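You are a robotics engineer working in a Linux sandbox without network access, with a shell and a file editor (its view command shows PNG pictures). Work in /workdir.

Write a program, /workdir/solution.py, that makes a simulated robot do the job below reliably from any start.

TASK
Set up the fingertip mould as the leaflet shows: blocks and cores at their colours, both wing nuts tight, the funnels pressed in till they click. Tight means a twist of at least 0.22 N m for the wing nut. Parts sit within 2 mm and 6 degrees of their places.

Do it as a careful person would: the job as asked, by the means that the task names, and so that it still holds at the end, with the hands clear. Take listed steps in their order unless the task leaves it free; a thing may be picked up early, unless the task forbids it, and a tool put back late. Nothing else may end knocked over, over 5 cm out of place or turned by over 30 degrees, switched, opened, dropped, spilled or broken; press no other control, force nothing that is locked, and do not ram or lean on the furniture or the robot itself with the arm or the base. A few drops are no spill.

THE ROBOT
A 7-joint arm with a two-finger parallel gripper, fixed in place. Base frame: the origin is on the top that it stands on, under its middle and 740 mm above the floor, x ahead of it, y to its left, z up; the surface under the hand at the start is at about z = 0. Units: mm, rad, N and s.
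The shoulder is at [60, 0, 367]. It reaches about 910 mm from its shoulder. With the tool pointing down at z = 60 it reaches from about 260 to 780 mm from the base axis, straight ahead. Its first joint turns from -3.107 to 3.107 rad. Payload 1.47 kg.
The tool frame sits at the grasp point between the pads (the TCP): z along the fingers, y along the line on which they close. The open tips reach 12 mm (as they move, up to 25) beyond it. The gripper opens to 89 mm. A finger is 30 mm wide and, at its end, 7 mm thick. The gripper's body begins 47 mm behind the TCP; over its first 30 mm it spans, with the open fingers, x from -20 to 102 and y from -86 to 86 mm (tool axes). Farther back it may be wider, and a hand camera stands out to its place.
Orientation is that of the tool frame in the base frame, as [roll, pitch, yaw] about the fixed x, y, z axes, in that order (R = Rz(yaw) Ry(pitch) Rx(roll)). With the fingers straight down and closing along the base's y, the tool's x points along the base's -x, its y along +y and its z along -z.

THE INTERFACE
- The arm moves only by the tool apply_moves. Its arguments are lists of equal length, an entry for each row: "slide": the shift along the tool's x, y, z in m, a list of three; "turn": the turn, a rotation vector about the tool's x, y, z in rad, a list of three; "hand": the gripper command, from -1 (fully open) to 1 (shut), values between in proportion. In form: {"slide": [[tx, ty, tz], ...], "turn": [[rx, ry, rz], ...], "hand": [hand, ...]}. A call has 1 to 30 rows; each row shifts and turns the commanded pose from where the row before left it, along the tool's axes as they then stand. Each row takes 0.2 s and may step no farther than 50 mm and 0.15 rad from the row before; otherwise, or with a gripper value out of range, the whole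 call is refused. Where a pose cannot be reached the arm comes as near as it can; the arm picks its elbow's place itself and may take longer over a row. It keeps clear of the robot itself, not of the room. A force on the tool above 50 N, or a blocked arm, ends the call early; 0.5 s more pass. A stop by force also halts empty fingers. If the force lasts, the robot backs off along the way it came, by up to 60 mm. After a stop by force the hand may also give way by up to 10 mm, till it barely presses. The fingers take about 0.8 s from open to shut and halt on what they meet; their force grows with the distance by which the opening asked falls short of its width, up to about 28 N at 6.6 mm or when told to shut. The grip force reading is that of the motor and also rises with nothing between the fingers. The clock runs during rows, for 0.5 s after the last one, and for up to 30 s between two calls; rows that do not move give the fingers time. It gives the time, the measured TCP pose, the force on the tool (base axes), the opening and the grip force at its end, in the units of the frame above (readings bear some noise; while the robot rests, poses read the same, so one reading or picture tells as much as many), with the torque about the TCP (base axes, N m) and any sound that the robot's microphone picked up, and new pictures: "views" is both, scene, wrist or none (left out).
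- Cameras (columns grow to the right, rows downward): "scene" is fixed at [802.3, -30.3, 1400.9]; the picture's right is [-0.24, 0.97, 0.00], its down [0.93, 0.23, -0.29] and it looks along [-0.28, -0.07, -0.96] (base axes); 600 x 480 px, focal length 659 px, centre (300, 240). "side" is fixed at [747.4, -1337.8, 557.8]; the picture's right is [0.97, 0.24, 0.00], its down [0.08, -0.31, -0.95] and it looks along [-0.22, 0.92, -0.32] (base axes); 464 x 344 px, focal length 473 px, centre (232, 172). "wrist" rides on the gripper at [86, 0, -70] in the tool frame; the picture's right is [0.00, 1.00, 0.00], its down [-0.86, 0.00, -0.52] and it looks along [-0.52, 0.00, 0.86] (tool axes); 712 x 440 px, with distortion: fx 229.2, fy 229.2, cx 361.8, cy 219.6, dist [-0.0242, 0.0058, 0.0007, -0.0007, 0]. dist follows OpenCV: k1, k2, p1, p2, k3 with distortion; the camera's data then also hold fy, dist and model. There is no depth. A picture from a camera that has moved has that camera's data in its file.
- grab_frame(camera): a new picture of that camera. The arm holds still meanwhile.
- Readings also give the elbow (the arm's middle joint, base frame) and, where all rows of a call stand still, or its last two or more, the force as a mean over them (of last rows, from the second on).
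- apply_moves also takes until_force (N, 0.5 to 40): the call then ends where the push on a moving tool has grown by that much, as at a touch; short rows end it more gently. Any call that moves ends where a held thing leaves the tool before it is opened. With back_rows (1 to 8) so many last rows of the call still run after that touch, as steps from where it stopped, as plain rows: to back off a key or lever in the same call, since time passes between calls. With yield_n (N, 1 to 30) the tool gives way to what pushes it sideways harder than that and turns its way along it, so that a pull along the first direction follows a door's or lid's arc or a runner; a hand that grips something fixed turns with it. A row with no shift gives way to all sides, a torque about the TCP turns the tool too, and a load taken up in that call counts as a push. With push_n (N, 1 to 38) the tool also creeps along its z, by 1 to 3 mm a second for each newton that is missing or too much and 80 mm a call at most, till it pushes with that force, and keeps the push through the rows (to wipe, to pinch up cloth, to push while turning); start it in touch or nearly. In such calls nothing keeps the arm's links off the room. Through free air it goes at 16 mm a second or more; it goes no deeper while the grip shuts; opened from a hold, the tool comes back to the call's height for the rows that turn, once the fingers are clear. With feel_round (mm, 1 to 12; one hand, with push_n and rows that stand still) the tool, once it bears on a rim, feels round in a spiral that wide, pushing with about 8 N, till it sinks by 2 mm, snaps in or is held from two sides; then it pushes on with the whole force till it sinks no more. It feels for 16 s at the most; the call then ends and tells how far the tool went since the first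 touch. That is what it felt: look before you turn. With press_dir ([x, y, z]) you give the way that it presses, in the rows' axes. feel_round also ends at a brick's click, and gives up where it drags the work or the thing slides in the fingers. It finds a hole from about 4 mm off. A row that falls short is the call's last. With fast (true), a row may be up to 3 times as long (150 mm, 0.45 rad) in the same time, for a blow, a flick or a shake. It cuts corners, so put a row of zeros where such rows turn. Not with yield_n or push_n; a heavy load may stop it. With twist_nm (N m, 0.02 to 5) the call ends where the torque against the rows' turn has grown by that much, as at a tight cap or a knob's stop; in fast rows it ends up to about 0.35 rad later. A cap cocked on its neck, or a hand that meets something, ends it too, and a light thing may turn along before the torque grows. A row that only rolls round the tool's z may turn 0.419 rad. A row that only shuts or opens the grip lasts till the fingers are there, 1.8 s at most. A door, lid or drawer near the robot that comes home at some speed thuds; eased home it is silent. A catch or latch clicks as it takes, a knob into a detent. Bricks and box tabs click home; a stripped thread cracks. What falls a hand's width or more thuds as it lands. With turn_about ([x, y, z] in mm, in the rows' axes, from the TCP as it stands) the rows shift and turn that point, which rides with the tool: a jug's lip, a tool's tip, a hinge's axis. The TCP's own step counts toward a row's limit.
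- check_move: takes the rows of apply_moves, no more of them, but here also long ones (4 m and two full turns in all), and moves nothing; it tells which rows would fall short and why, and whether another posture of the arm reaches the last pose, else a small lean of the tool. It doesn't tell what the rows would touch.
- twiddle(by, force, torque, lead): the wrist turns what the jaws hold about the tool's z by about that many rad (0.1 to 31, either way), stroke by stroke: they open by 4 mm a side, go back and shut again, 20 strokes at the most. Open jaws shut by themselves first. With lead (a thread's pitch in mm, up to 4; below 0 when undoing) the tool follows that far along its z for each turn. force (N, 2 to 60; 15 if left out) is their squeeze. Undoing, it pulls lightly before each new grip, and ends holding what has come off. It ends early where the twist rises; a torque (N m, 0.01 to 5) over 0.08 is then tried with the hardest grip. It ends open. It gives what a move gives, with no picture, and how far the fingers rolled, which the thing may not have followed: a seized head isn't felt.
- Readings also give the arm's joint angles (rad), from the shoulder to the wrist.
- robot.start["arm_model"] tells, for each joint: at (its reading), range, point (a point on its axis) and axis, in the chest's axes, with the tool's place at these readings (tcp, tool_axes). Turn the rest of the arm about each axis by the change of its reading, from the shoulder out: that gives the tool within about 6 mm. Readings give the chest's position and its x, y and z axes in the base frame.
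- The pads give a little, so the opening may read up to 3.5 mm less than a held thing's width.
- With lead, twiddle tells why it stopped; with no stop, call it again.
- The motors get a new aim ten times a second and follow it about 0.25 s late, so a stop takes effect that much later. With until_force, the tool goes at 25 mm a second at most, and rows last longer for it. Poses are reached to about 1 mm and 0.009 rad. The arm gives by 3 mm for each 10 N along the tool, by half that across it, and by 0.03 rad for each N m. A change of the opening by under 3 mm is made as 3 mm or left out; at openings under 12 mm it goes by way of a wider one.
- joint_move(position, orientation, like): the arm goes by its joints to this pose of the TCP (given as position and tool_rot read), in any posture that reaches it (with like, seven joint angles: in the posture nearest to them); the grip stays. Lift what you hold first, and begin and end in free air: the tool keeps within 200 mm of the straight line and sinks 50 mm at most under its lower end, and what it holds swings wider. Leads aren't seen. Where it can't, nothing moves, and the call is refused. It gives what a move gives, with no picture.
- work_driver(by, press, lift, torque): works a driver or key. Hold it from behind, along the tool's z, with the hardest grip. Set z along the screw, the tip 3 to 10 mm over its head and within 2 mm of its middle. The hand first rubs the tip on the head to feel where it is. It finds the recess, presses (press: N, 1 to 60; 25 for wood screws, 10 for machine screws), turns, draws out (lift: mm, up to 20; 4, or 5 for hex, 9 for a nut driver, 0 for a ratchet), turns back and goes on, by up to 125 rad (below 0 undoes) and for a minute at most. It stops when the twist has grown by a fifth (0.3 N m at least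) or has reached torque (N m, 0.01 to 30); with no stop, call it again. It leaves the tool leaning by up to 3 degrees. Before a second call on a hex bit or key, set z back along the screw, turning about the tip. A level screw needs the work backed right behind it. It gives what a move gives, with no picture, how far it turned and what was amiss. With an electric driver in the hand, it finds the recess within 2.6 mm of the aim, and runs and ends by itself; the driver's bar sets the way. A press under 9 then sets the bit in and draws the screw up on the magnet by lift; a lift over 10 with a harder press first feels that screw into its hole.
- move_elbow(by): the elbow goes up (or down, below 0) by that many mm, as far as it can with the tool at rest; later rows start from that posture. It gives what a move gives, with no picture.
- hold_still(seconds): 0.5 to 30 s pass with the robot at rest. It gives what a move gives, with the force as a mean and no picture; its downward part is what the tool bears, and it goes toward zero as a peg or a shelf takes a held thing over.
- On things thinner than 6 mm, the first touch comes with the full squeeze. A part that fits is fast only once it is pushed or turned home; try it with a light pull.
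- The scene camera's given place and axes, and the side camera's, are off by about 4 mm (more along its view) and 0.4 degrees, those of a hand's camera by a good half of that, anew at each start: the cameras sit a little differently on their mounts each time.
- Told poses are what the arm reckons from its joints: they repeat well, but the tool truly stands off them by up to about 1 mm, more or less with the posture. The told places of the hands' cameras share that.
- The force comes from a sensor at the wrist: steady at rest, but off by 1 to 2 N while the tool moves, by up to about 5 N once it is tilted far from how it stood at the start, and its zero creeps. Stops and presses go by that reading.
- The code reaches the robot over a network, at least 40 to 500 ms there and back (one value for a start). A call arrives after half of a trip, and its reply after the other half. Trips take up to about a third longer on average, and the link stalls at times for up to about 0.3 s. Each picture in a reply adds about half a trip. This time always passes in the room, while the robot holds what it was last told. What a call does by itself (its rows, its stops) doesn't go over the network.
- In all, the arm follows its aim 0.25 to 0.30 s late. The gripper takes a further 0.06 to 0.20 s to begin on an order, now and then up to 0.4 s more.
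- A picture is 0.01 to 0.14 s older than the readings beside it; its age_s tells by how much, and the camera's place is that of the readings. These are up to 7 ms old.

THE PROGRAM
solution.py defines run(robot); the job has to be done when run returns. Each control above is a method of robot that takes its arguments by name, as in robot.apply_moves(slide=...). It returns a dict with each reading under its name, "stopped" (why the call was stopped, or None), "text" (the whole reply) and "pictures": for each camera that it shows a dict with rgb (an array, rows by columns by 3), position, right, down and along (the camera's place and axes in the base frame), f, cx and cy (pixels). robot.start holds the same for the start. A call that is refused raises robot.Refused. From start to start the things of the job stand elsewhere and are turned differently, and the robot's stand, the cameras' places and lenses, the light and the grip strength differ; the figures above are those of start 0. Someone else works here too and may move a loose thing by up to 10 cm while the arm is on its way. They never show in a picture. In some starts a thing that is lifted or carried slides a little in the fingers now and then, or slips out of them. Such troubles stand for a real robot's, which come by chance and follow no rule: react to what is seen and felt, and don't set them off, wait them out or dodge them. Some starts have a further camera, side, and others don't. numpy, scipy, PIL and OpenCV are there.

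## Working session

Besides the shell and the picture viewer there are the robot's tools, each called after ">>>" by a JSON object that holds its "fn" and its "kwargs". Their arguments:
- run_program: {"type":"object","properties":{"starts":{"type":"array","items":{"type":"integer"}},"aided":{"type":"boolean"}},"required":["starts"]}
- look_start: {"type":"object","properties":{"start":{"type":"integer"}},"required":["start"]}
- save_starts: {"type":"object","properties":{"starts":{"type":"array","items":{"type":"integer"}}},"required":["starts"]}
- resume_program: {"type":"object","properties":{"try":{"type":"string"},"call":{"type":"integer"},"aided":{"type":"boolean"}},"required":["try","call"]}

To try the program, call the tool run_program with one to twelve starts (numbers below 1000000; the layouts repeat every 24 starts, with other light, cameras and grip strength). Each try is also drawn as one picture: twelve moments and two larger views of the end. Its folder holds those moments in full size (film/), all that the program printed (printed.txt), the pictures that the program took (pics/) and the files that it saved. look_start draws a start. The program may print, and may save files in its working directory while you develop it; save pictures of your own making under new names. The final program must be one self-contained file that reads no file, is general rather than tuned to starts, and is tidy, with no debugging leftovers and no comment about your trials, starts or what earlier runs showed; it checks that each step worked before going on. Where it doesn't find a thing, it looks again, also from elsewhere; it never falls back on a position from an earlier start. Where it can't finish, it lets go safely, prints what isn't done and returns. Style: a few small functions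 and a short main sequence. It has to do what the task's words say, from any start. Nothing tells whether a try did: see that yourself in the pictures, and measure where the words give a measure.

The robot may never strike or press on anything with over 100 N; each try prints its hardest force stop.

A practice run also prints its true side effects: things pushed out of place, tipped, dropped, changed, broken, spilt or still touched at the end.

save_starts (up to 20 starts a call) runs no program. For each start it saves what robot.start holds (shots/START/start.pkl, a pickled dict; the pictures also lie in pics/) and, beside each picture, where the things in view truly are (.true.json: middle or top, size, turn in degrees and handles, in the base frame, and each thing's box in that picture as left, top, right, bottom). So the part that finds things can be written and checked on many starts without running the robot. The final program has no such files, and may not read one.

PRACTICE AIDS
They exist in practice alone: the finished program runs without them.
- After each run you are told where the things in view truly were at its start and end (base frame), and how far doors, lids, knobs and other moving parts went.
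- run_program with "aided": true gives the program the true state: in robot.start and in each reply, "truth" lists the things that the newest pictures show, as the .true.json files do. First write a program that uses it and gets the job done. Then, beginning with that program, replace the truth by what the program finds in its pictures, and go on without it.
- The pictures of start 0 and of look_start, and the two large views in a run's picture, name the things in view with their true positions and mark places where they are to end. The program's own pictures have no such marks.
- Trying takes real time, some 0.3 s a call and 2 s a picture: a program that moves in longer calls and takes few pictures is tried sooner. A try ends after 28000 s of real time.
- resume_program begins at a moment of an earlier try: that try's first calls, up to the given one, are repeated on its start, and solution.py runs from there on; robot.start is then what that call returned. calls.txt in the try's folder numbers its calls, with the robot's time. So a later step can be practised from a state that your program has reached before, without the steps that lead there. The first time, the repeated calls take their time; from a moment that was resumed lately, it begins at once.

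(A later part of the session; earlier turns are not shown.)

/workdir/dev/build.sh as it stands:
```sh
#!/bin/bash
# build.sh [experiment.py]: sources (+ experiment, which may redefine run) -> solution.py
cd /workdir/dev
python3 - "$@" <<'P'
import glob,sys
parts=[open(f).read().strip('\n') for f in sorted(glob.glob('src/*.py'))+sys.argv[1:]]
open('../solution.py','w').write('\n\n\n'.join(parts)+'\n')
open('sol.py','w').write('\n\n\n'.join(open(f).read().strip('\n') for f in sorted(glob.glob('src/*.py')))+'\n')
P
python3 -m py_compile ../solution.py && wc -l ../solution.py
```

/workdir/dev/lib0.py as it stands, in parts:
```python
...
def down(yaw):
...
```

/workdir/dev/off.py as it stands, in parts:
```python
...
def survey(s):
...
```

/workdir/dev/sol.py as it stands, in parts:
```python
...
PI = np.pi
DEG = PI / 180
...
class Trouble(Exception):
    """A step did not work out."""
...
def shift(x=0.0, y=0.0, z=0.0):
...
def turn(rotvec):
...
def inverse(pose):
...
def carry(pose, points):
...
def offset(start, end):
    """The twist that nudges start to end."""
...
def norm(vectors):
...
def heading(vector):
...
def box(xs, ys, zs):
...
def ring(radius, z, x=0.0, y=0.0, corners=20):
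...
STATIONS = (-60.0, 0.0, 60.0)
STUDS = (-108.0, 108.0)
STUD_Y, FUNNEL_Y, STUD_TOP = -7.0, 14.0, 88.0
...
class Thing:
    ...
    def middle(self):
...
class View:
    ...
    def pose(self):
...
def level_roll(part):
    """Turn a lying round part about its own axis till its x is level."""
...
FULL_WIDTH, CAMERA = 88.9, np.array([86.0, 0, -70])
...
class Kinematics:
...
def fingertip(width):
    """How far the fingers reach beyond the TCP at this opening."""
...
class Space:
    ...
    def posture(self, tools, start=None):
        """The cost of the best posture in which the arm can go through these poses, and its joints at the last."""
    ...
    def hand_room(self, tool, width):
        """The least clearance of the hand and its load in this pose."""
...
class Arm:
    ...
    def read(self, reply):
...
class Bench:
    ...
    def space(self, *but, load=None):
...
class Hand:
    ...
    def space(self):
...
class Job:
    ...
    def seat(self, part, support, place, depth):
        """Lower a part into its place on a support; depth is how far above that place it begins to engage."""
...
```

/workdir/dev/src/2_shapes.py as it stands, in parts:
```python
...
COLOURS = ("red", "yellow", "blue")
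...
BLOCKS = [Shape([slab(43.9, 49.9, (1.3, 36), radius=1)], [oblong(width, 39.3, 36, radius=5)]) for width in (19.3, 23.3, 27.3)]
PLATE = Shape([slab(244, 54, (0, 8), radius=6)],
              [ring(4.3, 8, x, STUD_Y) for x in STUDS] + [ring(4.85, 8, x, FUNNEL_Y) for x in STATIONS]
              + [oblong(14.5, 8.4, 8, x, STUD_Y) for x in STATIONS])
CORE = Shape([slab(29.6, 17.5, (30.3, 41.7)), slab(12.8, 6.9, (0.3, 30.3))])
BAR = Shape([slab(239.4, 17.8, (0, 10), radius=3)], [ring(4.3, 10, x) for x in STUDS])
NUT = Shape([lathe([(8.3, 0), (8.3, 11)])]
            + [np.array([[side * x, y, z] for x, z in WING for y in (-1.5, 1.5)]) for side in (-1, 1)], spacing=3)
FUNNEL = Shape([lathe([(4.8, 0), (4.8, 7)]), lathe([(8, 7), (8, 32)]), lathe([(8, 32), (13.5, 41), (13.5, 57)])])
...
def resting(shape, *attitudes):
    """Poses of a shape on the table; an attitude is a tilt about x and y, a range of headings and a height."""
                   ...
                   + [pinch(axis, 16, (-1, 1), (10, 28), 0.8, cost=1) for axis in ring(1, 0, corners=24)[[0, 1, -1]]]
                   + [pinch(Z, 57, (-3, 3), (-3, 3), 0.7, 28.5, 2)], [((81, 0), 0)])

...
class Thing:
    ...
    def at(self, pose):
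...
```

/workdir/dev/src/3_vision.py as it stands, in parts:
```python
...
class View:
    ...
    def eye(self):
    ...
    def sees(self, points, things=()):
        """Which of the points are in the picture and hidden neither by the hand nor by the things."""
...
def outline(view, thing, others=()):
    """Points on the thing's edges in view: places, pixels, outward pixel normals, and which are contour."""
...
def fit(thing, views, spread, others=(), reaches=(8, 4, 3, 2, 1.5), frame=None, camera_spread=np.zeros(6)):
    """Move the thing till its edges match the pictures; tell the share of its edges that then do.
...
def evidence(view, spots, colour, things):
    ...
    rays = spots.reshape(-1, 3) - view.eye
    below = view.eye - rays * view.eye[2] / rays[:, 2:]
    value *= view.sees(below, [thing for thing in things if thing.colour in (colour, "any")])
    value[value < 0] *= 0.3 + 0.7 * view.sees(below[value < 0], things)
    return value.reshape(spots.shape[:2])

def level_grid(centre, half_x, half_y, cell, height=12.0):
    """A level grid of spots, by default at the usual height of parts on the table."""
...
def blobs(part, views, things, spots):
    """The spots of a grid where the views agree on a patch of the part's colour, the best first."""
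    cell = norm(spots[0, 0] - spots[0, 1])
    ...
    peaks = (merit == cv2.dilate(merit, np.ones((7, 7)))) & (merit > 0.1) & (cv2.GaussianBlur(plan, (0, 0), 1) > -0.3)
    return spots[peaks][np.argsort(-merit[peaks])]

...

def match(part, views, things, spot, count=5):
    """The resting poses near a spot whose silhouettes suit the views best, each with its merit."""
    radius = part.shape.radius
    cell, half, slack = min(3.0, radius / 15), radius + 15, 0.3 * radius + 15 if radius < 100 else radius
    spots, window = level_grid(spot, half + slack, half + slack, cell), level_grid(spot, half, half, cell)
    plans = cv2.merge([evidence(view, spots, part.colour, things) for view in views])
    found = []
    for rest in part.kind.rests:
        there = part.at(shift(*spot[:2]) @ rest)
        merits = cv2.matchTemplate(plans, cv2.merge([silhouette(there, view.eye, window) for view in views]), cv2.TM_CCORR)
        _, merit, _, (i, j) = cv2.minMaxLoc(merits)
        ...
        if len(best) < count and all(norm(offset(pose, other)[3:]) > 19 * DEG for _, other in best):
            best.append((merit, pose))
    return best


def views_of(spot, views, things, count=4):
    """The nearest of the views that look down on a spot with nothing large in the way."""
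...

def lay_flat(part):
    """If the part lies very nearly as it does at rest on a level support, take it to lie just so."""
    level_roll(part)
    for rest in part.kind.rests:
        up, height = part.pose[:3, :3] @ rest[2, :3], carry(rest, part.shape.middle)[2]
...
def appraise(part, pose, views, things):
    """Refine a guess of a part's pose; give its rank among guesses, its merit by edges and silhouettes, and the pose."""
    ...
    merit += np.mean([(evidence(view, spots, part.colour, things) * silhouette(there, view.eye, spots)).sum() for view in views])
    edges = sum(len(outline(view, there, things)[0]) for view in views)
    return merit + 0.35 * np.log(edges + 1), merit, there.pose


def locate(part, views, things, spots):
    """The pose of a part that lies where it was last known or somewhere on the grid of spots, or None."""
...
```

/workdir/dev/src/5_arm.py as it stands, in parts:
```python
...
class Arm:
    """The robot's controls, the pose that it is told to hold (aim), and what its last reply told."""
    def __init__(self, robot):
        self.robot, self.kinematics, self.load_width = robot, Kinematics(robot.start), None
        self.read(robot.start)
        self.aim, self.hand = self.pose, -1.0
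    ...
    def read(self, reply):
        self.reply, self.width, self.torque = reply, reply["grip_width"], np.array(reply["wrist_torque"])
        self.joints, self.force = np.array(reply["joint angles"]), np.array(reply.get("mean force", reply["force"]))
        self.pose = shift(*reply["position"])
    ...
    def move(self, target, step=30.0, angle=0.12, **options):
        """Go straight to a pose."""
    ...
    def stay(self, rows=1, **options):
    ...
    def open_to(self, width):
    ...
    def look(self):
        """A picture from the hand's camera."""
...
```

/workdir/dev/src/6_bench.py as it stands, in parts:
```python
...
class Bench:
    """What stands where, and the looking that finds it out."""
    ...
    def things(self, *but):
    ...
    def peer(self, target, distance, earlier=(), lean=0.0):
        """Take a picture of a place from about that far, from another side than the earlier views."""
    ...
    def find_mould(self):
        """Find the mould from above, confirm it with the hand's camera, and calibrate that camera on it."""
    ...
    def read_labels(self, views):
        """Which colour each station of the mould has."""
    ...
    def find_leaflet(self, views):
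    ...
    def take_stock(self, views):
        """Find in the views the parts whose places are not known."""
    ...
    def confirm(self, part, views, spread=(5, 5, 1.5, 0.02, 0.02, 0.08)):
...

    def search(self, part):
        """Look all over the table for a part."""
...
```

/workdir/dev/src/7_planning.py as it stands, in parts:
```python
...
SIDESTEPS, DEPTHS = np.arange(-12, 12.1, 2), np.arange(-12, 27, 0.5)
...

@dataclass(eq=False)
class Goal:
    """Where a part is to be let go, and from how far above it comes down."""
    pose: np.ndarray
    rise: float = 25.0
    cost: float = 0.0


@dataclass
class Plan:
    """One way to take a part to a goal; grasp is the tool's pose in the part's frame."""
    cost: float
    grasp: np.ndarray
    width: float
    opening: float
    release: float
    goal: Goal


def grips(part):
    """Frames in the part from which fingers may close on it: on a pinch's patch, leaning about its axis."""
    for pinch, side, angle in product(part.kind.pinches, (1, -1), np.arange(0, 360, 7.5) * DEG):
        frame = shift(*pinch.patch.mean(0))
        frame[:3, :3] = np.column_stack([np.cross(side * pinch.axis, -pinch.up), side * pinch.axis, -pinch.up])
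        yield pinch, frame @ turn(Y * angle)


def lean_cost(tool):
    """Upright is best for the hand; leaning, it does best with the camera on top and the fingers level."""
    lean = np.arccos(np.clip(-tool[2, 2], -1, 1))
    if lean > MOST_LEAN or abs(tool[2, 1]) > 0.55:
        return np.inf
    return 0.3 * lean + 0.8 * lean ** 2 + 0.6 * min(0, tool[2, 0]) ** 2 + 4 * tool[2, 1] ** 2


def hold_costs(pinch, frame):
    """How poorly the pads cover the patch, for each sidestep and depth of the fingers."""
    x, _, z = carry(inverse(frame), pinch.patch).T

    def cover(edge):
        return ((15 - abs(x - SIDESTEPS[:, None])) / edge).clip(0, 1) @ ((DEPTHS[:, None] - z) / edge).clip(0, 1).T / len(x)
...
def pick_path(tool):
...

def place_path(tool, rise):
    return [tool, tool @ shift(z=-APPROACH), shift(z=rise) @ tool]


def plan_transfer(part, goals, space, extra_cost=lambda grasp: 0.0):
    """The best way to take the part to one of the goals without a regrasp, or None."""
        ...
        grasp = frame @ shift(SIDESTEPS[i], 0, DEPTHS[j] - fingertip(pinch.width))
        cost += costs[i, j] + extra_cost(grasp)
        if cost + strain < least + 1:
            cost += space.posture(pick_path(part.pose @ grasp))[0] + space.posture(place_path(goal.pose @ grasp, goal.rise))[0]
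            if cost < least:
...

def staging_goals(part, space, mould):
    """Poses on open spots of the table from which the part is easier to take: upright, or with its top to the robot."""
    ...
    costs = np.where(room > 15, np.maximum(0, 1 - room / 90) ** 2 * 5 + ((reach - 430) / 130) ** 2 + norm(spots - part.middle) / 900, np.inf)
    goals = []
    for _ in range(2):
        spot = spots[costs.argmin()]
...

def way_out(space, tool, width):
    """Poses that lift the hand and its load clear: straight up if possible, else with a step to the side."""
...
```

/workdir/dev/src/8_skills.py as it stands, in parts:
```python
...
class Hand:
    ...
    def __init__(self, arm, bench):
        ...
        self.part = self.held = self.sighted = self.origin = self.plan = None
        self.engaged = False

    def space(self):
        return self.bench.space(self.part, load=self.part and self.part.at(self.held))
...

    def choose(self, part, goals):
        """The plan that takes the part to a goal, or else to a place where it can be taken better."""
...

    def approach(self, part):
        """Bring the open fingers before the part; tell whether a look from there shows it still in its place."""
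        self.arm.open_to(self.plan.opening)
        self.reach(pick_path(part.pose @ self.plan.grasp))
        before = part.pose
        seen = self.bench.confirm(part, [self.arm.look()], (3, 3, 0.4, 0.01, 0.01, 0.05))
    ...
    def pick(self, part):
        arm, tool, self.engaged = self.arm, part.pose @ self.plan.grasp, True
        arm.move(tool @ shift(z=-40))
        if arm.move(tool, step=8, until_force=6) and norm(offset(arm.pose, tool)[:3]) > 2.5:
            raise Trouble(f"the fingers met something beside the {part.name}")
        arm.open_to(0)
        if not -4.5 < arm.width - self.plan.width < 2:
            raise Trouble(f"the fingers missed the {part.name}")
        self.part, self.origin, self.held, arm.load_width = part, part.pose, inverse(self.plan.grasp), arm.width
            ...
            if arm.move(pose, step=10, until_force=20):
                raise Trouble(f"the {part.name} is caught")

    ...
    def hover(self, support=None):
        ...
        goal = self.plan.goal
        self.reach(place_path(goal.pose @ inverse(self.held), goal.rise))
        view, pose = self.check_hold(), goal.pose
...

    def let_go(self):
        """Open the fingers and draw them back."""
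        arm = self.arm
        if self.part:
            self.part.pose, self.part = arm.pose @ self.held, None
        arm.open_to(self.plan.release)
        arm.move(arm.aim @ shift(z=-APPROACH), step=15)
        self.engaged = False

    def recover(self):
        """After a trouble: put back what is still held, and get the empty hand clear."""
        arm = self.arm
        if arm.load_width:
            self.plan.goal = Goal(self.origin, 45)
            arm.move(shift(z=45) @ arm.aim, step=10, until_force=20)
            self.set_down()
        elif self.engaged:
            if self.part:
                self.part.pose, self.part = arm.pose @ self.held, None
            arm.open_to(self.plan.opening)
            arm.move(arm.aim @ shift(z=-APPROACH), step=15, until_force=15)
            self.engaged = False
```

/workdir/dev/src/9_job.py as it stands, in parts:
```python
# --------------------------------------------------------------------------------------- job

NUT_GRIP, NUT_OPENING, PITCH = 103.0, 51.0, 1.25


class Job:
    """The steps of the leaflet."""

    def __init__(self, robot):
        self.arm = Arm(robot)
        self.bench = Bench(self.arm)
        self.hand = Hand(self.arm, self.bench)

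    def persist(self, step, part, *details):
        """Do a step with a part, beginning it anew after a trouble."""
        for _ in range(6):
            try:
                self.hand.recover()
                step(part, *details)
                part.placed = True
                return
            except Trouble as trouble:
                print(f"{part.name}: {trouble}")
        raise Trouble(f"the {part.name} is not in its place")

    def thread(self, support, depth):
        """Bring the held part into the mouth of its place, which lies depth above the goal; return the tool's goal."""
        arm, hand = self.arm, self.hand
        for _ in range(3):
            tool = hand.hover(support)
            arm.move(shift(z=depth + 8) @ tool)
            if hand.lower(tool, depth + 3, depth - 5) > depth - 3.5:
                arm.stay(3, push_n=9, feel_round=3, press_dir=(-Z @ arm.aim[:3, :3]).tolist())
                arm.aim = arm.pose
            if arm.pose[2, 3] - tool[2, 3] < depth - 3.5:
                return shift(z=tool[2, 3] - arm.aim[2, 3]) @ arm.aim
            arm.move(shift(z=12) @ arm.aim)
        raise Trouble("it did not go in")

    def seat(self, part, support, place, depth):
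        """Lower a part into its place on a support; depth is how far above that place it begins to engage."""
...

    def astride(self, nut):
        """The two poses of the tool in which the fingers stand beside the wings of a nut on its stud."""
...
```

```bash
cd /workdir/dev; sed -i 's/pinch(Z, 57, (-3, 3), (-3, 3), 0.7, 28.5, 2)/pinch(Z, 57, (-2, 2), (0, 4), 0.8, 28.5, 2)/' src/2_shapes.py; ./build.sh; cat > t8.py <<'E'
from t3 import *
for s,k in ((2,1),(16,1)):
    b=bench(s); M=b.mould.pose; f=b.funnels[k]; b.bar.pose=None; level_roll(f); sp=b.space(f)
    for pinch,frame in grips(f):
        T=f.pose@frame
        if lean_cost(T)==np.inf: continue
        c,o=opening_costs(sp,T,pinch.width,((8, 0), (5, 0.4), (2.5, 1.5)))
        c[~free_depths(f.shape.cloud, frame, swept_boxes(pinch.width, pinch.width + 16, -0.5), False)] = np.inf
        h=hold_costs(pinch,frame); c=c+h
        i,j=np.unravel_index(c.argmin(),c.shape); G=T@shift(SIDESTEPS[i],0,DEPTHS[j]-fingertip(pinch.width))
        a=sp.posture([T@shift(z=-12)])[0]; p=sp.posture(pick_path(G))[0]
        if (a<np.inf or p<np.inf) and T[2,0]>0: print(s,pinch.width,round(ang(T)),round(T[2,1],2),round(c.min(),1),SIDESTEPS[i],DEPTHS[j],round(a,1),round(p,1),norm(G[:2,3]-[60,0]).round())
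E
python3 t8.py
```

```text
1412 ../solution.py
2 27 30 0.49 inf -12.0 -12.0 inf 0.4 817.0
2 27 31 0.49 inf -12.0 -12.0 inf 0.3 817.0
2 27 34 0.49 inf -12.0 -12.0 inf 0.4 817.0
2 27 38 0.49 inf -12.0 -12.0 inf 0.8 818.0
2 57 38 -0.16 4.7 12.0 3.0 0.4 0.6 832.0
2 57 46 -0.16 4.7 12.0 3.0 0.1 0.2 830.0
2 57 53 -0.16 4.7 12.0 3.0 0.0 0.2 827.0
2 57 60 -0.16 4.3 12.0 3.5 0.6 0.5 825.0
16 27 17 0.0 inf -12.0 -12.0 0.6 0.1 760.0
16 27 25 0.0 inf -12.0 -12.0 0.0 0.1 756.0
16 27 32 0.0 inf -12.0 -12.0 0.0 0.1 753.0
16 27 40 0.0 inf -12.0 -12.0 0.1 0.1 750.0
16 27 47 0.0 inf -12.0 -12.0 0.2 0.3 747.0
16 27 55 0.0 inf -12.0 -12.0 0.6 0.6 746.0
16 27 18 -0.25 inf -12.0 -12.0 inf 0.2 762.0
16 27 23 -0.25 inf -12.0 -12.0 0.1 0.1 758.0
16 27 29 -0.25 inf -12.0 -12.0 0.0 0.1 754.0
16 27 36 -0.25 inf -12.0 -12.0 0.0 0.1 751.0
16 27 42 -0.25 inf -12.0 -12.0 0.1 0.1 748.0
16 27 49 -0.25 inf -12.0 -12.0 0.1 0.1 746.0
16 27 57 -0.25 inf -12.0 -12.0 0.5 0.4 745.0
16 27 31 -0.49 inf -12.0 -12.0 inf 0.4 761.0
16 27 35 -0.49 inf -12.0 -12.0 0.2 0.1 757.0
16 27 39 -0.49 inf -12.0 -12.0 0.1 0.2 753.0
16 27 44 -0.49 inf -12.0 -12.0 0.1 0.2 750.0
16 27 49 -0.49 inf -12.0 -12.0 0.2 0.2 747.0
16 27 55 -0.49 inf -12.0 -12.0 0.2 0.2 745.0
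16 27 61 -0.49 inf -12.0 -12.0 0.3 0.4 744.0
16 27 44 0.49 inf -12.0 -12.0 0.7 0.2 757.0
16 27 49 0.49 inf -12.0 -12.0 0.2 0.2 754.0
16 27 55 0.49 inf -12.0 -12.0 0.2 0.3 751.0
16 27 61 0.49 inf -12.0 -12.0 0.4 0.5 748.0
16 27 23 0.25 inf -12.0 -12.0 inf 0.4 762.0
16 27 29 0.25 inf -12.0 -12.0 0.2 0.1 758.0
16 27 36 0.25 inf -12.0 -12.0 0.1 0.1 755.0
16 27 42 0.25 inf -12.0 -12.0 0.1 0.2 752.0
16 27 49 0.25 inf -12.0 -12.0 0.2 0.4 749.0
16 27 57 0.25 inf -12.0 -12.0 0.5 0.6 747.0
16 27 64 0.25 inf -12.0 -12.0 2.1 1.4 745.0
16 16 10 0.0 inf -12.0 -12.0 0.4 0.0 735.0
16 16 17 0.0 inf -12.0 -12.0 0.0 0.0 731.0
16 16 25 0.0 inf -12.0 -12.0 0.0 0.1 727.0
16 16 32 0.0 inf -12.0 -12.0 0.0 0.1 724.0
16 16 40 0.0 inf -12.0 -12.0 0.1 0.1 721.0
16 16 47 0.0 inf -12.0 -12.0 0.2 0.3 719.0
16 16 55 0.0 inf -12.0 -12.0 1.3 inf 717.0
16 16 15 -0.25 inf -12.0 -12.0 inf 0.5 738.0
16 16 18 -0.25 inf -12.0 -12.0 0.0 0.0 733.0
16 16 23 -0.25 inf -12.0 -12.0 0.0 0.1 729.0
16 16 29 -0.25 inf -12.0 -12.0 0.0 0.1 725.0
16 16 36 -0.25 inf -12.0 -12.0 0.0 0.1 722.0
16 16 42 -0.25 inf -12.0 -12.0 0.0 0.1 719.0
16 16 49 -0.25 inf -12.0 -12.0 0.1 0.2 717.0
16 16 57 -0.25 inf -12.0 -12.0 1.1 inf 716.0
16 16 23 0.25 inf -12.0 -12.0 0.1 0.1 734.0
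16 16 29 0.25 inf -12.0 -12.0 0.0 0.1 730.0
16 16 36 0.25 inf -12.0 -12.0 0.1 0.2 726.0
16 16 42 0.25 inf -12.0 -12.0 0.2 0.2 723.0
16 16 49 0.25 inf -12.0 -12.0 0.3 0.4 720.0
16 16 57 0.25 inf -12.0 -12.0 0.8 0.8 718.0
16 16 64 0.25 inf -12.0 -12.0 1.9 inf 717.0
16 57 12 0.17 inf -12.0 -12.0 0.7 0.1 753.0
16 57 18 0.17 inf -12.0 -12.0 0.3 0.1 752.0
16 57 24 0.17 inf -12.0 -12.0 0.3 0.1 752.0
16 57 31 0.17 inf -12.0 -12.0 0.5 0.2 752.0
16 57 39 0.17 inf -12.0 -12.0 inf 0.4 752.0
```

```bash
cd /workdir/dev; cat t2.py
python3 - <<'E'
p='src/2_shapes.py'; s=open(p).read()
a=s.index('@dataclass\nclass Kind:'); b=s.index('@dataclass(eq=False)\nclass Thing:')
s=s[:a]+'''@dataclass
class Kind:
    """What parts of one sort share.

    turns is the number of headings in which such a part looks the same, rests are the poses in which it
    may be found, stages the tilts in which it may be put down for a regrasp (each with a cost), and
    drops the heights above its seat at which it may be let go.
    """
    name: str
    shape: Shape
    turns: int
    rests: list
    pinches: list
    stages: list
    drops: tuple = (0,)


BLOCK_KINDS = {colour: Kind(
    "block", shape, 2, resting(shape, (0, 0, 180, 1.3), (90, 0, 360, 0), (0, 90, 360, 0), (180, 0, 180, 0)),
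    [pinch(Y, 50, (-21, 21), (2, 36), 0.3), pinch(X, 44, (-24, 24), (2, 36), 0.28), pinch(Z, 36, (-20, 20), (-23, 23), 0.3, 18)],
    [((0, 0), 0), ((90, 0), 4), ((0, 90), 4)], (0, 6)) for colour, shape in zip(COLOURS, BLOCKS)}
PLATE_KIND = Kind(
    "core plate", PLATE, 1, resting(PLATE, (0, 0, 360, 12), (0, 0, 360, 0)),
    [pinch(Y, 54, (x - 30, x + 30), (0, 8), 0.45, cost=abs(x) / 12) for x in (0, -25, 25)], [((0, 0), 0)])
BAR_KIND = Kind(
    "keeper bar", BAR, 2, resting(BAR, (0, 0, 180, 12), (0, 0, 180, 0), (90, 0, 180, 0)),
    [pinch(Y, 18, (x - 30, x + 30), (0, 10), 0.3, cost=abs(x) / 12) for x in (0, -25, 25)], [((0, 0), 0)])
CORE_KIND = Kind(
    "core", CORE, 2, resting(CORE, (0, 0, 180, 0.3), (0, 0, 180, 4.3), (180, 0, 180, 0), (80, 0, 360, 0), (0, 75, 360, 0)),
    [pinch(Y, 18, (-15, 15), (30, 42), 0.5), pinch(X, 30, (-9, 9), (30, 42), 0.6),
     pinch(X, 13, (-3.5, 3.5), (2, 28), 0.6, cost=1), pinch(Y, 7, (-6.5, 6.5), (2, 28), 0.6, cost=1)],
    [((80, 0), 0), ((0, 75), 0)], (0, 6, 12, 17))
NUT_KIND = Kind(
    "wing nut", NUT, 2, resting(NUT, (0, 0, 180, 0), (90, 0, 360, 0), (180, 0, 180, 0)),
    [pinch(X, 39.2, (-1.5, 1.5), (14, 19), 1.0), pinch(Z, 21.8, (-6, 6), (-1.5, 1.5), 0.9, 10.9, cost=2)],
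    [((0, 0), 0), ((15, 0), 0.4), ((-15, 0), 0.4), ((25, 0), 1.2), ((-25, 0), 1.2), ((90, 0), 5)])
FUNNEL_KIND = Kind(
    "funnel", FUNNEL, 12, resting(FUNNEL, (60, 0, 360, 0), (81, 0, 360, 0), (102, 0, 360, 0), (0, 0, 1, 7), (180, 0, 1, 0)),
    [pinch(axis, 27, (-1, 1), (41, 57), 0.9) for axis in ring(1, 0, corners=24)[:12]]
    + [pinch(axis, 16, (-1, 1), (10, 28), 0.8, cost=1) for axis in ring(1, 0, corners=24)[[0, 1, -1]]]
    + [pinch(Z, 57, (-2, 2), (0, 4), 0.8, 28.5, cost=2)], [((81, 0), 0)])


'''+s[b:]
open(p,'w').write(s)

p='src/7_planning.py'; s=open(p).read()
s=s.replace('''    """Where a part is to be let go, and from how far above it comes down."""
    pose: np.ndarray
    rise: float = 25.0
    cost: float = 0.0
''','''    """Where a part is to be let go, and how far above that it first meets its seat."""
    pose: np.ndarray
    depth: float = 9.0
    cost: float = 0.0


@dataclass
class Seat:
    """A part's place on a support, how far above it the part begins to engage, and whether any heading will do."""
    support: Thing
    place: np.ndarray
    depth: float
    round: bool = False

    def goals(self, part):
        return [Goal(shift(z=drop) @ pose, self.depth - drop, 0.2 * drop) for drop in part.kind.drops
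                for pose in around(self.support.pose @ self.place, 12 if self.round else part.kind.turns)]

    def nearest(self, part):
        """The part's right pose that is most like its present one."""
        poses = around(self.support.pose @ self.place, 180 if self.round else part.kind.turns)
        return max(poses, key=lambda pose: np.sum(pose[:3, :3] * part.pose[:3, :3]))

    def holds(self, part):
        right = part.at(self.nearest(part))
        return norm(part.middle - right.middle) < 1.8 and norm(offset(part.pose, right.pose)[3:]) < min(5 * DEG, 3 / part.shape.radius)
''')
s=s.replace('''def place_path(tool, rise):
    return [tool, tool @ shift(z=-APPROACH), shift(z=rise) @ tool]
''','''def place_path(tool, depth):
    return [tool, tool @ shift(z=-APPROACH), shift(z=depth + 16) @ tool]
''')
s=s.replace("def plan_transfer(part, goals, space, extra_cost=lambda grasp: 0.0):","def plan_transfer(part, goals, space):")
s=s.replace("        cost += costs[i, j] + extra_cost(grasp)\n","        cost += costs[i, j]\n")
s=s.replace("place_path(goal.pose @ grasp, goal.rise)","place_path(goal.pose @ grasp, goal.depth)")
a=s.index('def staging_goals'); b=s.index('    goals = []\n    for _ in range(2):')
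s=s[:a]+'''def crowding(part, spots, space):
    """How poor these spots of the table are for taking a part from, and how much room it would have there."""
    spots = spots * [1, 1, 0]
    room = cKDTree(space.points[space.points[:, 2] < 150] * [1, 1, 0]).query(spots)[0] - part.shape.radius
    reach = norm(spots - space.kinematics.shoulder * [1, 1, 0])
    return np.maximum(0, 1 - room / 90) ** 2 * 5 + ((reach - 430) / 130) ** 2, room


def staging_goals(part, space, mould):
    """Poses on open spots of the table from which the part is easier to take: upright, or with its top to the robot."""
    spots = carry(mould.pose, box(np.arange(-400, 401, 20), np.arange(-250, -79, 20), [0])) * [1, 1, 0]
    costs, room = crowding(part, spots, space)
    costs = np.where(room > 15, costs + norm(spots - part.middle) / 900, np.inf)
'''+s[b:]
s=s.replace('''def way_out(''','''def plan_drag(part, space):
    """For a part that cannot be gripped: the path on which the shut fingertips draw it into the open, or None."""
    cloud = part.cloud
    top = cloud[np.argmax(cloud[:, 2] - 0.05 * norm(cloud - part.middle))]
    ways = [way for way in ring(35, 0, corners=16)
            if min(space.tree.query(cloud + share * way)[0].min() for share in (0.15, 0.3, 0.6, 1)) > min(3, space.tree.query(cloud)[0].min())]
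    tips, options = box((-15, 15), (-7, 7), [fingertip(0)]), []
    for way in sorted(ways, key=lambda way: crowding(part, top + way, space)[0])[:3]:
        for yaw, lean, roll in product(np.arange(0, 360, 30) * DEG, np.array([0, 15, 30, 45, 55]) * DEG, (0, PI / 2, PI, -PI / 2)):
            tool = turn(Z * yaw) @ turn(Y * (PI + lean)) @ turn(Z * roll)
            corners = carry(tool, tips)
            tool = shift(*top - corners[corners[:, 2] < corners[:, 2].min() + 1].mean(0)) @ tool
            path = [shift(*way + 10 * Z) @ tool @ shift(z=-APPROACH), shift(*way) @ tool, tool, shift(z=10) @ tool @ shift(z=-APPROACH)]
            if all(space.hand_room(pose, 0) > 4 for pose in path):
                options.append((lean + space.posture(path)[0] + crowding(part, top + way, space)[0], path))
    cost, path = min(options, key=lambda option: option[0], default=(np.inf, None))
    return path if cost < np.inf else None


def way_out(''')
open(p,'w').write(s)
E
```

```text
from off import *
import time, sol
from multiprocessing import Pool
cv2.setNumThreads(1)
def one(s):
    b,V=survey(s); T=truth.things(s); o,u,vv,yaw=truth.mould(s); d=b.mould.pose[:3,3]-[*o,0]; t0=time.time()
    b.read_labels(V); b.find_leaflet(V); M={}
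    loc=sol.locate
    def spy(p,*a):
        sol.DEBUG.clear(); r=loc(p,*a); M[p]=sol.DEBUG[-1]; return r
    sol.locate=spy; b.take_stock(V); sol.locate=loc
    out=f'{s}:'+''.join(l.colour[0] for l in b.labels)
    for p in b.parts:
        m=M.get(p,0)
        if p.pose is None: out+=f' [{p.name} NONE {m:.2f}]'; continue
        C=np.array([t['centre'] for t in T if p.name.split()[-1] in t['name']])+d
        e=norm(C-p.middle).min(); out+=f' {p.name.split()[-1][:2]}{e:.0f}/{np.degrees(np.arccos(p.pose[2,2])):.0f}/{m:.1f}'+('!!' if e>3.5 else '')
    print(out,round(time.time()-t0),flush=True)
    return s,([p.pose for p in b.parts],b.board.pose)
if __name__=='__main__':
    S=[int(a) for a in sys.argv[1:]] or range(24)
    R=dict(Pool(2).map(one,S,1))
    if len(R)==24: pickle.dump(R,open('found.pkl','wb'))
```

```bash
cd /workdir/dev; python3 - <<'E'
p='src/3_vision.py'; s=open(p).read()
s=s.replace('''    below = view.eye - rays * view.eye[2] / rays[:, 2:]
    value *= view.sees(below, [thing for thing in things if thing.colour in (colour, "any")])
    value[value < 0] *= 0.3 + 0.7 * view.sees(below[value < 0], things)
''','''    table, below = (view.eye + rays * (height - view.eye[2]) / rays[:, 2:] for height in (0, max(0, spots[0, 0, 2] - 20)))
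    value *= view.sees(table, [thing for thing in things if thing.colour in (colour, "any")])
    value[value < 0] *= 0.3 + 0.7 * view.sees(below[value < 0], things)
''')
s=s.replace('''    """The spots of a grid where the views agree on a patch of the part's colour, the best first."""''','''    """The spots of a grid where the views agree on a patch of the part's colour, each after its merit, the best first."""''')
s=s.replace("    return spots[peaks][np.argsort(-merit[peaks])]","    return sorted(zip(merit[peaks], spots[peaks]), key=lambda blob: -blob[0])")
s=s.replace('''def match(part, views, things, spot, count=5):
    """The resting poses near a spot whose silhouettes suit the views best, each with its merit."""''','''def match(part, poses, views, things, spot, count=5):
    """Those of the poses, moved to near a spot, whose silhouettes suit the views best."""''')
s=s.replace("spots, window = level_grid(spot, half + slack, half + slack, cell), level_grid(spot, half, half, cell)","spots, window = (level_grid(spot, size, size, cell, spot[2]) for size in (half + slack, half))")
s=s.replace('''    for rest in part.kind.rests:
        there = part.at(shift(*spot[:2]) @ rest)
''','''    for pose in poses:
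        there = part.at(shift(*spot[:2]) @ pose)
''')
s=s.replace('''            best.append((merit, pose))
    return best
''','''            best.append((merit, pose))
    return [pose for merit, pose in best if merit > max(0.3, best[0][0] - 0.12)]
''')
s=s.replace('''    edges = sum(len(outline(view, there, things)[0]) for view in views)
''','''    merit *= all(norm(there.middle - thing.middle) > 12 for thing in things if thing.kind is part.kind)
    edges = sum(len(outline(view, there, things)[0]) for view in views)
''')
a=s.index('def locate(')
s=s[:a]+'''def tumbled(part, views, things, spots):
    """Guesses for a part that lies on other things: in any attitude, at the height where the views agree best."""
    peaks = [blob for height in range(0, 101, 8) for blob in blobs(part, views, things, spots + Z * height)[:1]]
    if not peaks:
        return []
    spot = max(peaks, key=lambda blob: blob[0])[1]
    poses = [shift(z=spot[2]) @ turn(rotvec) @ shift(*-part.shape.middle) for rotvec in Rotation.random(1500, 0).as_rotvec()]
    return match(part, poses, views, things, spot, 8)


def locate(part, views, things, spots, anyhow=False):
    """The pose of a part that lies where it was last known or on the grid of spots, at rest or else anyhow; or None."""
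    screens, found = [thing for thing in things if thing.shape.radius > 150], [(0, 0, None)]
    if part.pose is not None:
        found.append(appraise(part, part.pose, views, things))
    for _, spot in blobs(part, views, things, spots)[:3]:
        near = views_of(spot, views, screens)
        if near:
            found += [appraise(part, pose, near, things) for pose in match(part, part.kind.rests, near, things, spot)]
        if any(merit > 1.4 for _, merit, _ in found):
            break
    if anyhow and all(merit < 1.15 for _, merit, _ in found):
        found += [appraise(part, pose, views, things) for pose in tumbled(part, views, things, spots)]
    return max(found, key=lambda guess: guess[0] * (guess[1] > 0.85))[2]
'''
open(p,'w').write(s)

p='src/5_arm.py'; s=open(p).read()
s=s.replace('''        self.robot, self.kinematics, self.load_width = robot, Kinematics(robot.start), None
''','''        self.robot, self.kinematics = robot, Kinematics(robot.start)
        self.load_width, self.snaps = None, 0
''')
s=s.replace('''        self.reply, self.width, self.torque = reply, reply["grip_width"], np.array(reply["wrist_torque"])
''','''        self.reply, self.width = reply, reply["grip_width"]
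        self.snaps += any(sound in str(reply.get("heard")) for sound in ("snap", "click"))
''')
open(p,'w').write(s)

p='src/6_bench.py'; s=open(p).read()
a=s.index('    def search(self, part):')
s=s[:a]+'''    def search(self, *parts):
        """Look all over the table till these parts are found."""
        views, spots = [], carry(self.mould.pose, level_grid((0, 0), 640, 420, 4))
        for x, y in ((300, -120), (0, -120), (-300, -120), (-300, 90), (0, 90), (300, 90), (500, 0), (-500, 0)):
            if all(part.pose is not None for part in parts):
                return
            views += [self.peer(carry(self.mould.pose, [x, y, 0]), 320, lean=20 * DEG)]
            views += [self.peer(carry(self.mould.pose, [x, y, 0]), 320, views[-1:])]
            for part in parts:
                if part.pose is None:
                    part.pose = locate(part, views, self.things(part), spots)
                if part.pose is None:
                    part.pose = locate(part, views[-2:], self.things(part), level_grid(carry(self.mould.pose, [x, y, 0]), 200, 200, 4), True)

    def inspect(self, part):
        """Find out from near and from two sides how a part and its neighbours lie."""
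        for _ in range(4):
            self.search(part)
            if part.pose is None:
                raise Trouble("it was not found")
            place, distance = part.middle - Z * min(part.middle[2], 25), 170 + part.shape.radius
            views = [self.peer(place, distance)]
            views += [self.peer(place, distance, views)]
            spots = level_grid(place, 200, 200, 4)
            part.pose = locate(part, views, self.things(part), spots, True)
            if part.pose is not None and norm((part.middle - place)[:2]) < 45:
                break
        else:
            raise Trouble("it could not be made out")
        for other in self.neighbours(part, 110):
            if not self.confirm(other, views, (1.5, 1.5, 0.5, 0.02, 0.02, 0.04)):
                found = locate(other, views, self.things(other), spots)
                other.pose = other.pose if found is None else found

    def neighbours(self, part, distance):
        """The loose parts within that distance of a part, the nearest first."""
        gaps = {other: cKDTree(part.cloud).query(other.cloud)[0].min()
                for other in self.parts if other is not part and not other.placed and other.pose is not None}
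        return sorted((other for other in gaps if gaps[other] < distance), key=gaps.get)
'''
open(p,'w').write(s)

p='src/8_skills.py'; s=open(p).read()
a=s.index('    def choose(self'); b=s.index('    def approach(self')
s=s[:a]+'''    def choose(self, part, goals, *gone, limit=9.0):
        """The plan that takes the part to a goal or, if that costs over the limit, to where it can be taken better."""
        space = self.bench.space(part, *gone)
        plan = plan_transfer(part, goals, space)
        if plan is None or plan.cost > limit:
            plans = [plan, plan_transfer(part, staging_goals(part, space, self.bench.mould), space)]
            plan = min(filter(None, plans), key=lambda plan: plan.cost, default=None)
        return plan

    def take(self, part, goals, limit):
        """Get the part into the fingers for one of the goals, or else one step nearer to that; tell if it is held."""
        self.plan = self.choose(part, goals, limit=limit)
        if self.plan is None:
            self.make_room(part)
        elif self.approach(part):
            self.pick(part)
            if self.plan.goal in goals:
                return True
            self.set_down()
        return False

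    def make_room(self, part):
        """Put aside a neighbour that is in the way of the fingers, or else draw the part into the open."""
        for other in self.bench.neighbours(part, 45):
            if other.shape.radius < 100 and self.choose(part, [], other) and self.choose(other, []):
                self.bench.inspect(other)
                self.plan = self.choose(other, [])
                if self.plan and self.approach(other):
                    self.pick(other)
                    self.set_down()
                return
        self.drag(part)

    def drag(self, part):
        """Draw a part over the table with the shut fingertips lightly on its top."""
        arm, path = self.arm, plan_drag(part, self.bench.space(part))
        if path is None:
            raise Trouble("there is no way to take it")
        arm.open_to(0)
        self.reach(path)
        self.lower(path[2], 10, -3, 3.0)
        arm.move(shift(z=arm.pose[2, 3] - 1.2 - arm.aim[2, 3]) @ arm.aim)
        arm.move(shift(*(path[1] - path[2])[:2, 3]) @ arm.aim, step=3, until_force=15)
        arm.move(shift(z=12) @ arm.aim)
        arm.move(arm.aim @ shift(z=-APPROACH))

'''+s[b:]
s=s.replace("self.reach(place_path(goal.pose @ inverse(self.held), goal.rise))","self.reach(place_path(goal.pose @ inverse(self.held), goal.depth))")
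s=s.replace("self.plan.goal = Goal(self.origin, 45)","self.plan.goal = Goal(self.origin, 30)")
s=s.replace('f"the fingers met something beside the {part.name}"','"the fingers met something beside it"').replace('f"the fingers missed the {part.name}"','"the fingers missed it"').replace('f"the {part.name} is caught"','"it is caught"')
open(p,'w').write(s)

open('src/9_job.py','w').write('''# --------------------------------------------------------------------------------------- job

BAR_TOP, NUT_START, NUT_GRIP, NUT_OPENING, PITCH = 74.0, 81.3, 103.0, 51.0, 1.25
SNUG, TIGHT = 0.15, 0.36
FUNNEL_TOP, PRESS = 102.0, 42.0


class Job:
    """The steps of the leaflet."""

    def __init__(self, robot):
        self.arm = Arm(robot)
        self.bench = Bench(self.arm)
        self.hand = Hand(self.arm, self.bench)

    def look_round(self):
        """Find the mould, its colours, the leaflet and all parts."""
        bench = self.bench
        views = bench.survey(bench.find_mould())
        bench.read_labels(views)
        bench.find_leaflet(views)
        bench.take_stock(views)
        bench.search(*bench.parts)

    def station(self, part):
        """Where along the mould the part's colour is marked."""
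        return STATIONS[[label.colour for label in self.bench.labels].index(part.colour)]

    def persist(self, step, part, *details):
        """Repeat a step with a part till it tells that it is done."""
        for self.attempt in range(12):
            try:
                self.hand.recover()
                if step(part, *details):
                    return
            except Trouble as trouble:
                print(f"{part.name}: {trouble}")
        raise Trouble(f"gave up on the {part.name}")

    def thread(self, support):
        """Bring the held part into the mouth of its seat; return the tool's pose for the goal."""
        arm, hand, depth = self.arm, self.hand, self.hand.plan.goal.depth
        for _ in range(3):
            tool = hand.hover(support)
            arm.move(shift(z=depth + 8) @ tool)
            if hand.lower(tool, depth + 3, depth - 5) > depth - 3.5:
                arm.stay(3, push_n=9, feel_round=3, press_dir=(-Z @ arm.aim[:3, :3]).tolist())
                arm.aim = arm.pose
            if arm.pose[2, 3] - tool[2, 3] < depth - 3.5:
                return shift(z=tool[2, 3] - arm.aim[2, 3]) @ arm.aim
            arm.move(shift(z=12) @ arm.aim)
        raise Trouble("it did not go in")

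    def put(self, part, seat):
        """Work towards having a part in its seat; tell whether it is seen to sit there."""
        arm, bench, hand = self.arm, self.bench, self.hand
        bench.inspect(part)
        if not seat.holds(part):
            if not hand.take(part, seat.goals(part), 9 + 2 * self.attempt):
                return False
            tool = self.thread(seat.support)
            hand.lower(tool, min(4, arm.pose[2, 3] - tool[2, 3]), force=8.0)
            hand.let_go()
            seated = part.at(seat.nearest(part))
            if fit(seated, [arm.look()], (1, 1, 0.8, 0.01, 0.01, 0.05), bench.things(part)) < 0.55 or not seat.holds(seated):
                return False
            part.pose = seated.pose
        part.pose, part.placed = seat.nearest(part), True
        return True

    def descend(self, tools, width):
        """Bring the fingers, that far open, above the handiest of these poses; return that pose."""
        arm, space = self.arm, self.hand.space()
        arm.open_to(width)
        tool = min(tools, key=lambda tool: space.posture(pick_path(tool), arm.joints)[0])
        self.hand.reach(pick_path(tool))
        self.hand.engaged = True
        return tool

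    def astride(self, nut):
        """The two poses of the tool in which the fingers stand beside the wings of a nut on its stud."""
        place = shift(*nut.pose[:2, 3], self.bench.mould.pose[2, 3] + NUT_GRIP)
        return around(place @ turn(Z * heading(nut.pose[:3, 0])) @ turn(Y * PI), 2)

    def clearance(self, nut):
        """How high a nut stands above the bar."""
        return nut.pose[2, 3] - self.bench.mould.pose[2, 3] - BAR_TOP

    def stroke(self, nut, angle, step, torque):
        """Take a new grip on the nut and turn it by up to that angle; tell how far it went and if it met the torque."""
        arm = self.arm
        arm.open_to(NUT_OPENING)
        arm.move(min(self.astride(nut), key=lambda tool: norm(offset(arm.aim, tool))))
        if arm.joints[6] > 1.2 and arm.roll(-PI, 0.4, 0.2):
            raise Trouble("the fingers caught on its wings")
        arm.open_to(0)
        if not 13 < arm.width < 24:
            raise Trouble("the fingers missed it")
        start = heading(arm.pose[:3, 0])
        stopped = arm.roll(min(angle, 2.0 - arm.joints[6], 30 * step - 0.01, 4), step, torque)
        turned = (start - heading(arm.pose[:3, 0]) + 1) % (2 * PI) - 1
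        nut.pose = nut.pose @ turn(-Z * turned) @ shift(z=-turned * PITCH / (2 * PI))
        if stopped and "torque" not in stopped:
            raise Trouble(f"the hand was stopped ({stopped})")
        return turned, bool(stopped)

    def screw(self, nut, torque):
        """Run a nut down to the bar and, with a torque, on till it bears that; tell whether it is seen down there."""
        arm, bench, hand = self.arm, self.bench, self.hand
        self.descend(self.astride(nut), NUT_OPENING)
        bench.confirm(nut, [arm.look()], (0.02, 0.02, 0.02, 0.001, 0.001, 0.2))
        if arm.move(min(self.astride(nut), key=lambda tool: norm(offset(arm.aim, tool))), step=10, until_force=8):
            raise Trouble("the fingers met something beside it")
        firm = False
        while self.clearance(nut) > 0.2 and not firm:
            _, firm = self.stroke(nut, (self.clearance(nut) - 0.17) * 2 * PI / PITCH, 0.3, 0.3)
        for _ in range(8 if torque else 0):
            turned, firm = self.stroke(nut, PI, 0.06, torque)
            firm = firm and turned < 0.15
            if firm:
                break
        hand.withdraw(NUT_OPENING)
        seen = nut.at(nut.pose)
        if fit(seen, [arm.look()], (0.2, 0.2, 4, 0.002, 0.002, 0.03), bench.things(nut)) > 0.45 and self.clearance(seen) > 1.6:
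            nut.pose = shift(z=self.clearance(seen) - self.clearance(nut) - 0.5) @ nut.pose
            return False
        return firm or not torque

    def press(self, funnel, snaps):
        """Press on a funnel with the shut fingers till it clicks; snaps is the count of clicks before it was put in."""
        arm = self.arm
        if arm.snaps == snaps:
            top = shift(*funnel.pose[:2, 3], self.bench.mould.pose[2, 3] + FUNNEL_TOP + fingertip(0))
            tool = self.descend(around(top @ turn(Z * (heading(self.bench.mould.pose[:3, 0]) + self.attempt)) @ turn(Y * PI), 4), 0)
            self.hand.lower(tool, 10, -3, 3.0)
            while arm.snaps == snaps and norm(arm.force) < PRESS and arm.pose[2, 3] > tool[2, 3] - 4 and arm.aim[2, 3] > tool[2, 3] - 20:
                arm.move(shift(z=-1.5 if norm(arm.force) < 30 else -0.8) @ arm.aim)
            self.hand.withdraw(0)
        return arm.snaps > snaps

    def set_blocks(self):
        for block in self.bench.blocks:
            self.persist(self.put, block, Seat(self.bench.mould, shift(self.station(block), 0, 8), 16))

    def lay_plate(self):
        self.persist(self.put, self.bench.plate, Seat(self.bench.mould, shift(z=44), 44))

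    def hang_cores(self):
        for core in self.bench.cores:
            self.persist(self.put, core, Seat(self.bench.plate, shift(self.station(core), STUD_Y, -22), 30))

    def lay_bar(self):
        self.persist(self.put, self.bench.bar, Seat(self.bench.mould, shift(0, STUD_Y, 64), 24))

    def fit_nuts(self):
        """The bar rocks on the cores, so both nuts go down to it before either is tightened."""
        first, second = self.bench.nuts
        for nut, x in zip(self.bench.nuts, STUDS):
            self.persist(self.put, nut, Seat(self.bench.mould, shift(x, STUD_Y, NUT_START), STUD_TOP - NUT_START, True))
        for nut, torque in ((first, 0), (second, SNUG), (first, TIGHT), (second, TIGHT)):
            self.persist(self.screw, nut, torque)

    def fit_funnels(self):
        for funnel, x in zip(self.bench.funnels, STATIONS):
            snaps = self.arm.snaps
            self.persist(self.put, funnel, Seat(self.bench.plate, shift(x, FUNNEL_Y, 1.8), 6.2, True))
            self.persist(self.press, funnel, snaps)

    def stand_clear(self):
        """Put down what is still held, and take the hand up and away from the mould."""
        for _ in range(3):
            try:
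                self.hand.recover()
                self.arm.move(shift(z=max(0, 230 - self.arm.pose[2, 3])) @ self.arm.aim, until_force=10)
                return
            except Trouble as trouble:
                print(trouble)


def run(robot):
    job = Job(robot)
    steps = [job.look_round, job.set_blocks, job.lay_plate, job.hang_cores, job.lay_bar, job.fit_nuts, job.fit_funnels]
    try:
        while steps:
            steps[0]()
            steps.pop(0)
        print("The mould is set up.")
    except Trouble as trouble:
        print(f"Stopped: {trouble}. Not done:", ", ".join(step.__name__.replace("_", " ") for step in steps))
    job.stand_clear()
''')

p='src/8_skills.py'; s=open(p).read()
a=s.index('    def let_go(self')
s=s[:a]+'''    def let_go(self):
        self.withdraw(self.plan.release)

    def withdraw(self, width):
        """Open the fingers that far and draw them back."""
        arm = self.arm
        if self.part:
            self.part.pose, self.part = arm.pose @ self.held, None
        arm.open_to(width)
        self.engaged = False
        arm.move(arm.aim @ shift(z=-APPROACH), step=15)

    def recover(self):
        """After a trouble: put back what is still held, and get the empty hand clear."""
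        arm = self.arm
        if arm.load_width:
            self.plan.goal = Goal(self.origin, 30)
            arm.move(shift(z=45) @ arm.aim, step=10, until_force=20)
            self.set_down()
        elif self.engaged:
            self.withdraw(self.opening)
'''
s=s.replace('''        self.engaged = False

    def space''','''        self.engaged, self.opening = False, FULL_WIDTH

    def space''')
s=s.replace('''    def choose(self''','''    def come_to(self, tools, opening):
        """Bring the fingers, that far open, before the handiest of these poses; return that pose."""
        space = self.space()
        tool = min(tools, key=lambda tool: space.posture(pick_path(tool), self.arm.joints)[0])
        self.arm.open_to(opening)
        self.reach(pick_path(tool))
        self.opening = opening
        return tool

    def choose(self''')
s=s.replace('''        self.arm.open_to(self.plan.opening)
        self.reach(pick_path(part.pose @ self.plan.grasp))
''','''        self.come_to([part.pose @ self.plan.grasp], self.plan.opening)
''')
s=s.replace('''        self.opening = opening
        return tool''','''        self.engaged, self.opening = True, opening
        return tool''')
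s=s.replace("        arm, tool, self.engaged = self.arm, part.pose @ self.plan.grasp, True\n","        arm, tool = self.arm, part.pose @ self.plan.grasp\n")
s=s.replace('''        lay_flat(part)
        return seen and distance(part, before, part.pose) < 3
''','''        lay_flat(part)
        self.engaged = seen and distance(part, before, part.pose) < 3
        return self.engaged
''')
open(p,'w').write(s)
p='src/9_job.py'; s=open(p).read()
a=s.index('    def descend(self'); b=s.index('    def astride(self')
s=s[:a]+s[b:]
s=s.replace("self.descend(self.astride(nut), NUT_OPENING)","hand.come_to(self.astride(nut), NUT_OPENING)").replace("tool = self.descend(around","tool = self.hand.come_to(around")
open(p,'w').write(s)
E
cat > t2.py <<'E'
from off import *
import time, sol
from multiprocessing import Pool
cv2.setNumThreads(1)
def one(s):
    b,V=survey(s); T=truth.things(s); o,u,vv,yaw=truth.mould(s); d=b.mould.pose[:3,3]-[*o,0]; t0=time.time()
    b.read_labels(V); b.find_leaflet(V); M={}
    ap=sol.appraise
    def spy(p,*a):
        r=ap(p,*a); M[r[2].tobytes()]=r[1]; return r
    sol.appraise=spy; b.take_stock(V); sol.appraise=ap
    out=f'{s}:'+''.join(l.colour[0] for l in b.labels)
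    for p in b.parts:
        if p.pose is None: out+=f' [{p.name} NONE]'; continue
        m=M.get(p.pose.tobytes(),0)
        C=np.array([t['centre'] for t in T if p.name.split()[-1] in t['name']])+d
        e=norm(C-p.middle).min()
        if e>3.5 or 0<m<1.2: out+=f' {p.name.split()[-1][:2]}{e:.0f}/{np.degrees(np.arccos(p.pose[2,2])):.0f}/{m:.1f}'+('!!' if e>3.5 else '')
    print(out,round(time.time()-t0),flush=True)
    return s,([p.pose for p in b.parts],b.board.pose)
if __name__=='__main__':
    S=[int(a) for a in sys.argv[1:]] or range(24)
    R=dict(Pool(2).map(one,S,1))
    if len(R)==24: pickle.dump(R,open('found.pkl','wb'))
E
./build.sh; time OMP_NUM_THREADS=1 python3 t2.py | sort -n
```

```text
1628 ../solution.py
0:ryb bl4/1/1.8!! fu1/0/1.0 21
1:ryb co5/0/1.6!! nu1/90/1.1 fu1/81/1.1 [funnel NONE] 21
2:ryb 18
3:ryb fu1/81/1.1 [funnel NONE] 24
4:ryb 20
5:ryb 22
6:ryb 19
7:ryb fu0/81/1.2 21
8:ryb 18
9:ryb 19
10:ryb fu1/81/1.1 19
11:ryb 19
12:ryb 21
13:ryb nu4/91/1.5!! [funnel NONE] 21
14:ryb 20
15:ryb co5/0/1.4!! nu4/88/1.1!! fu0/81/1.2 24
16:ryb fu2/81/1.1 [funnel NONE] 22
17:ryb 21
18:ryb 22
19:ryb 21
20:ryb fu1/102/1.2 22
21:ryb 19
22:ryb fu1/81/1.2 fu1/0/1.0 21
23:ryb 21
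real	4m16.675s
user	8m19.039s
sys	0m1.012s
```

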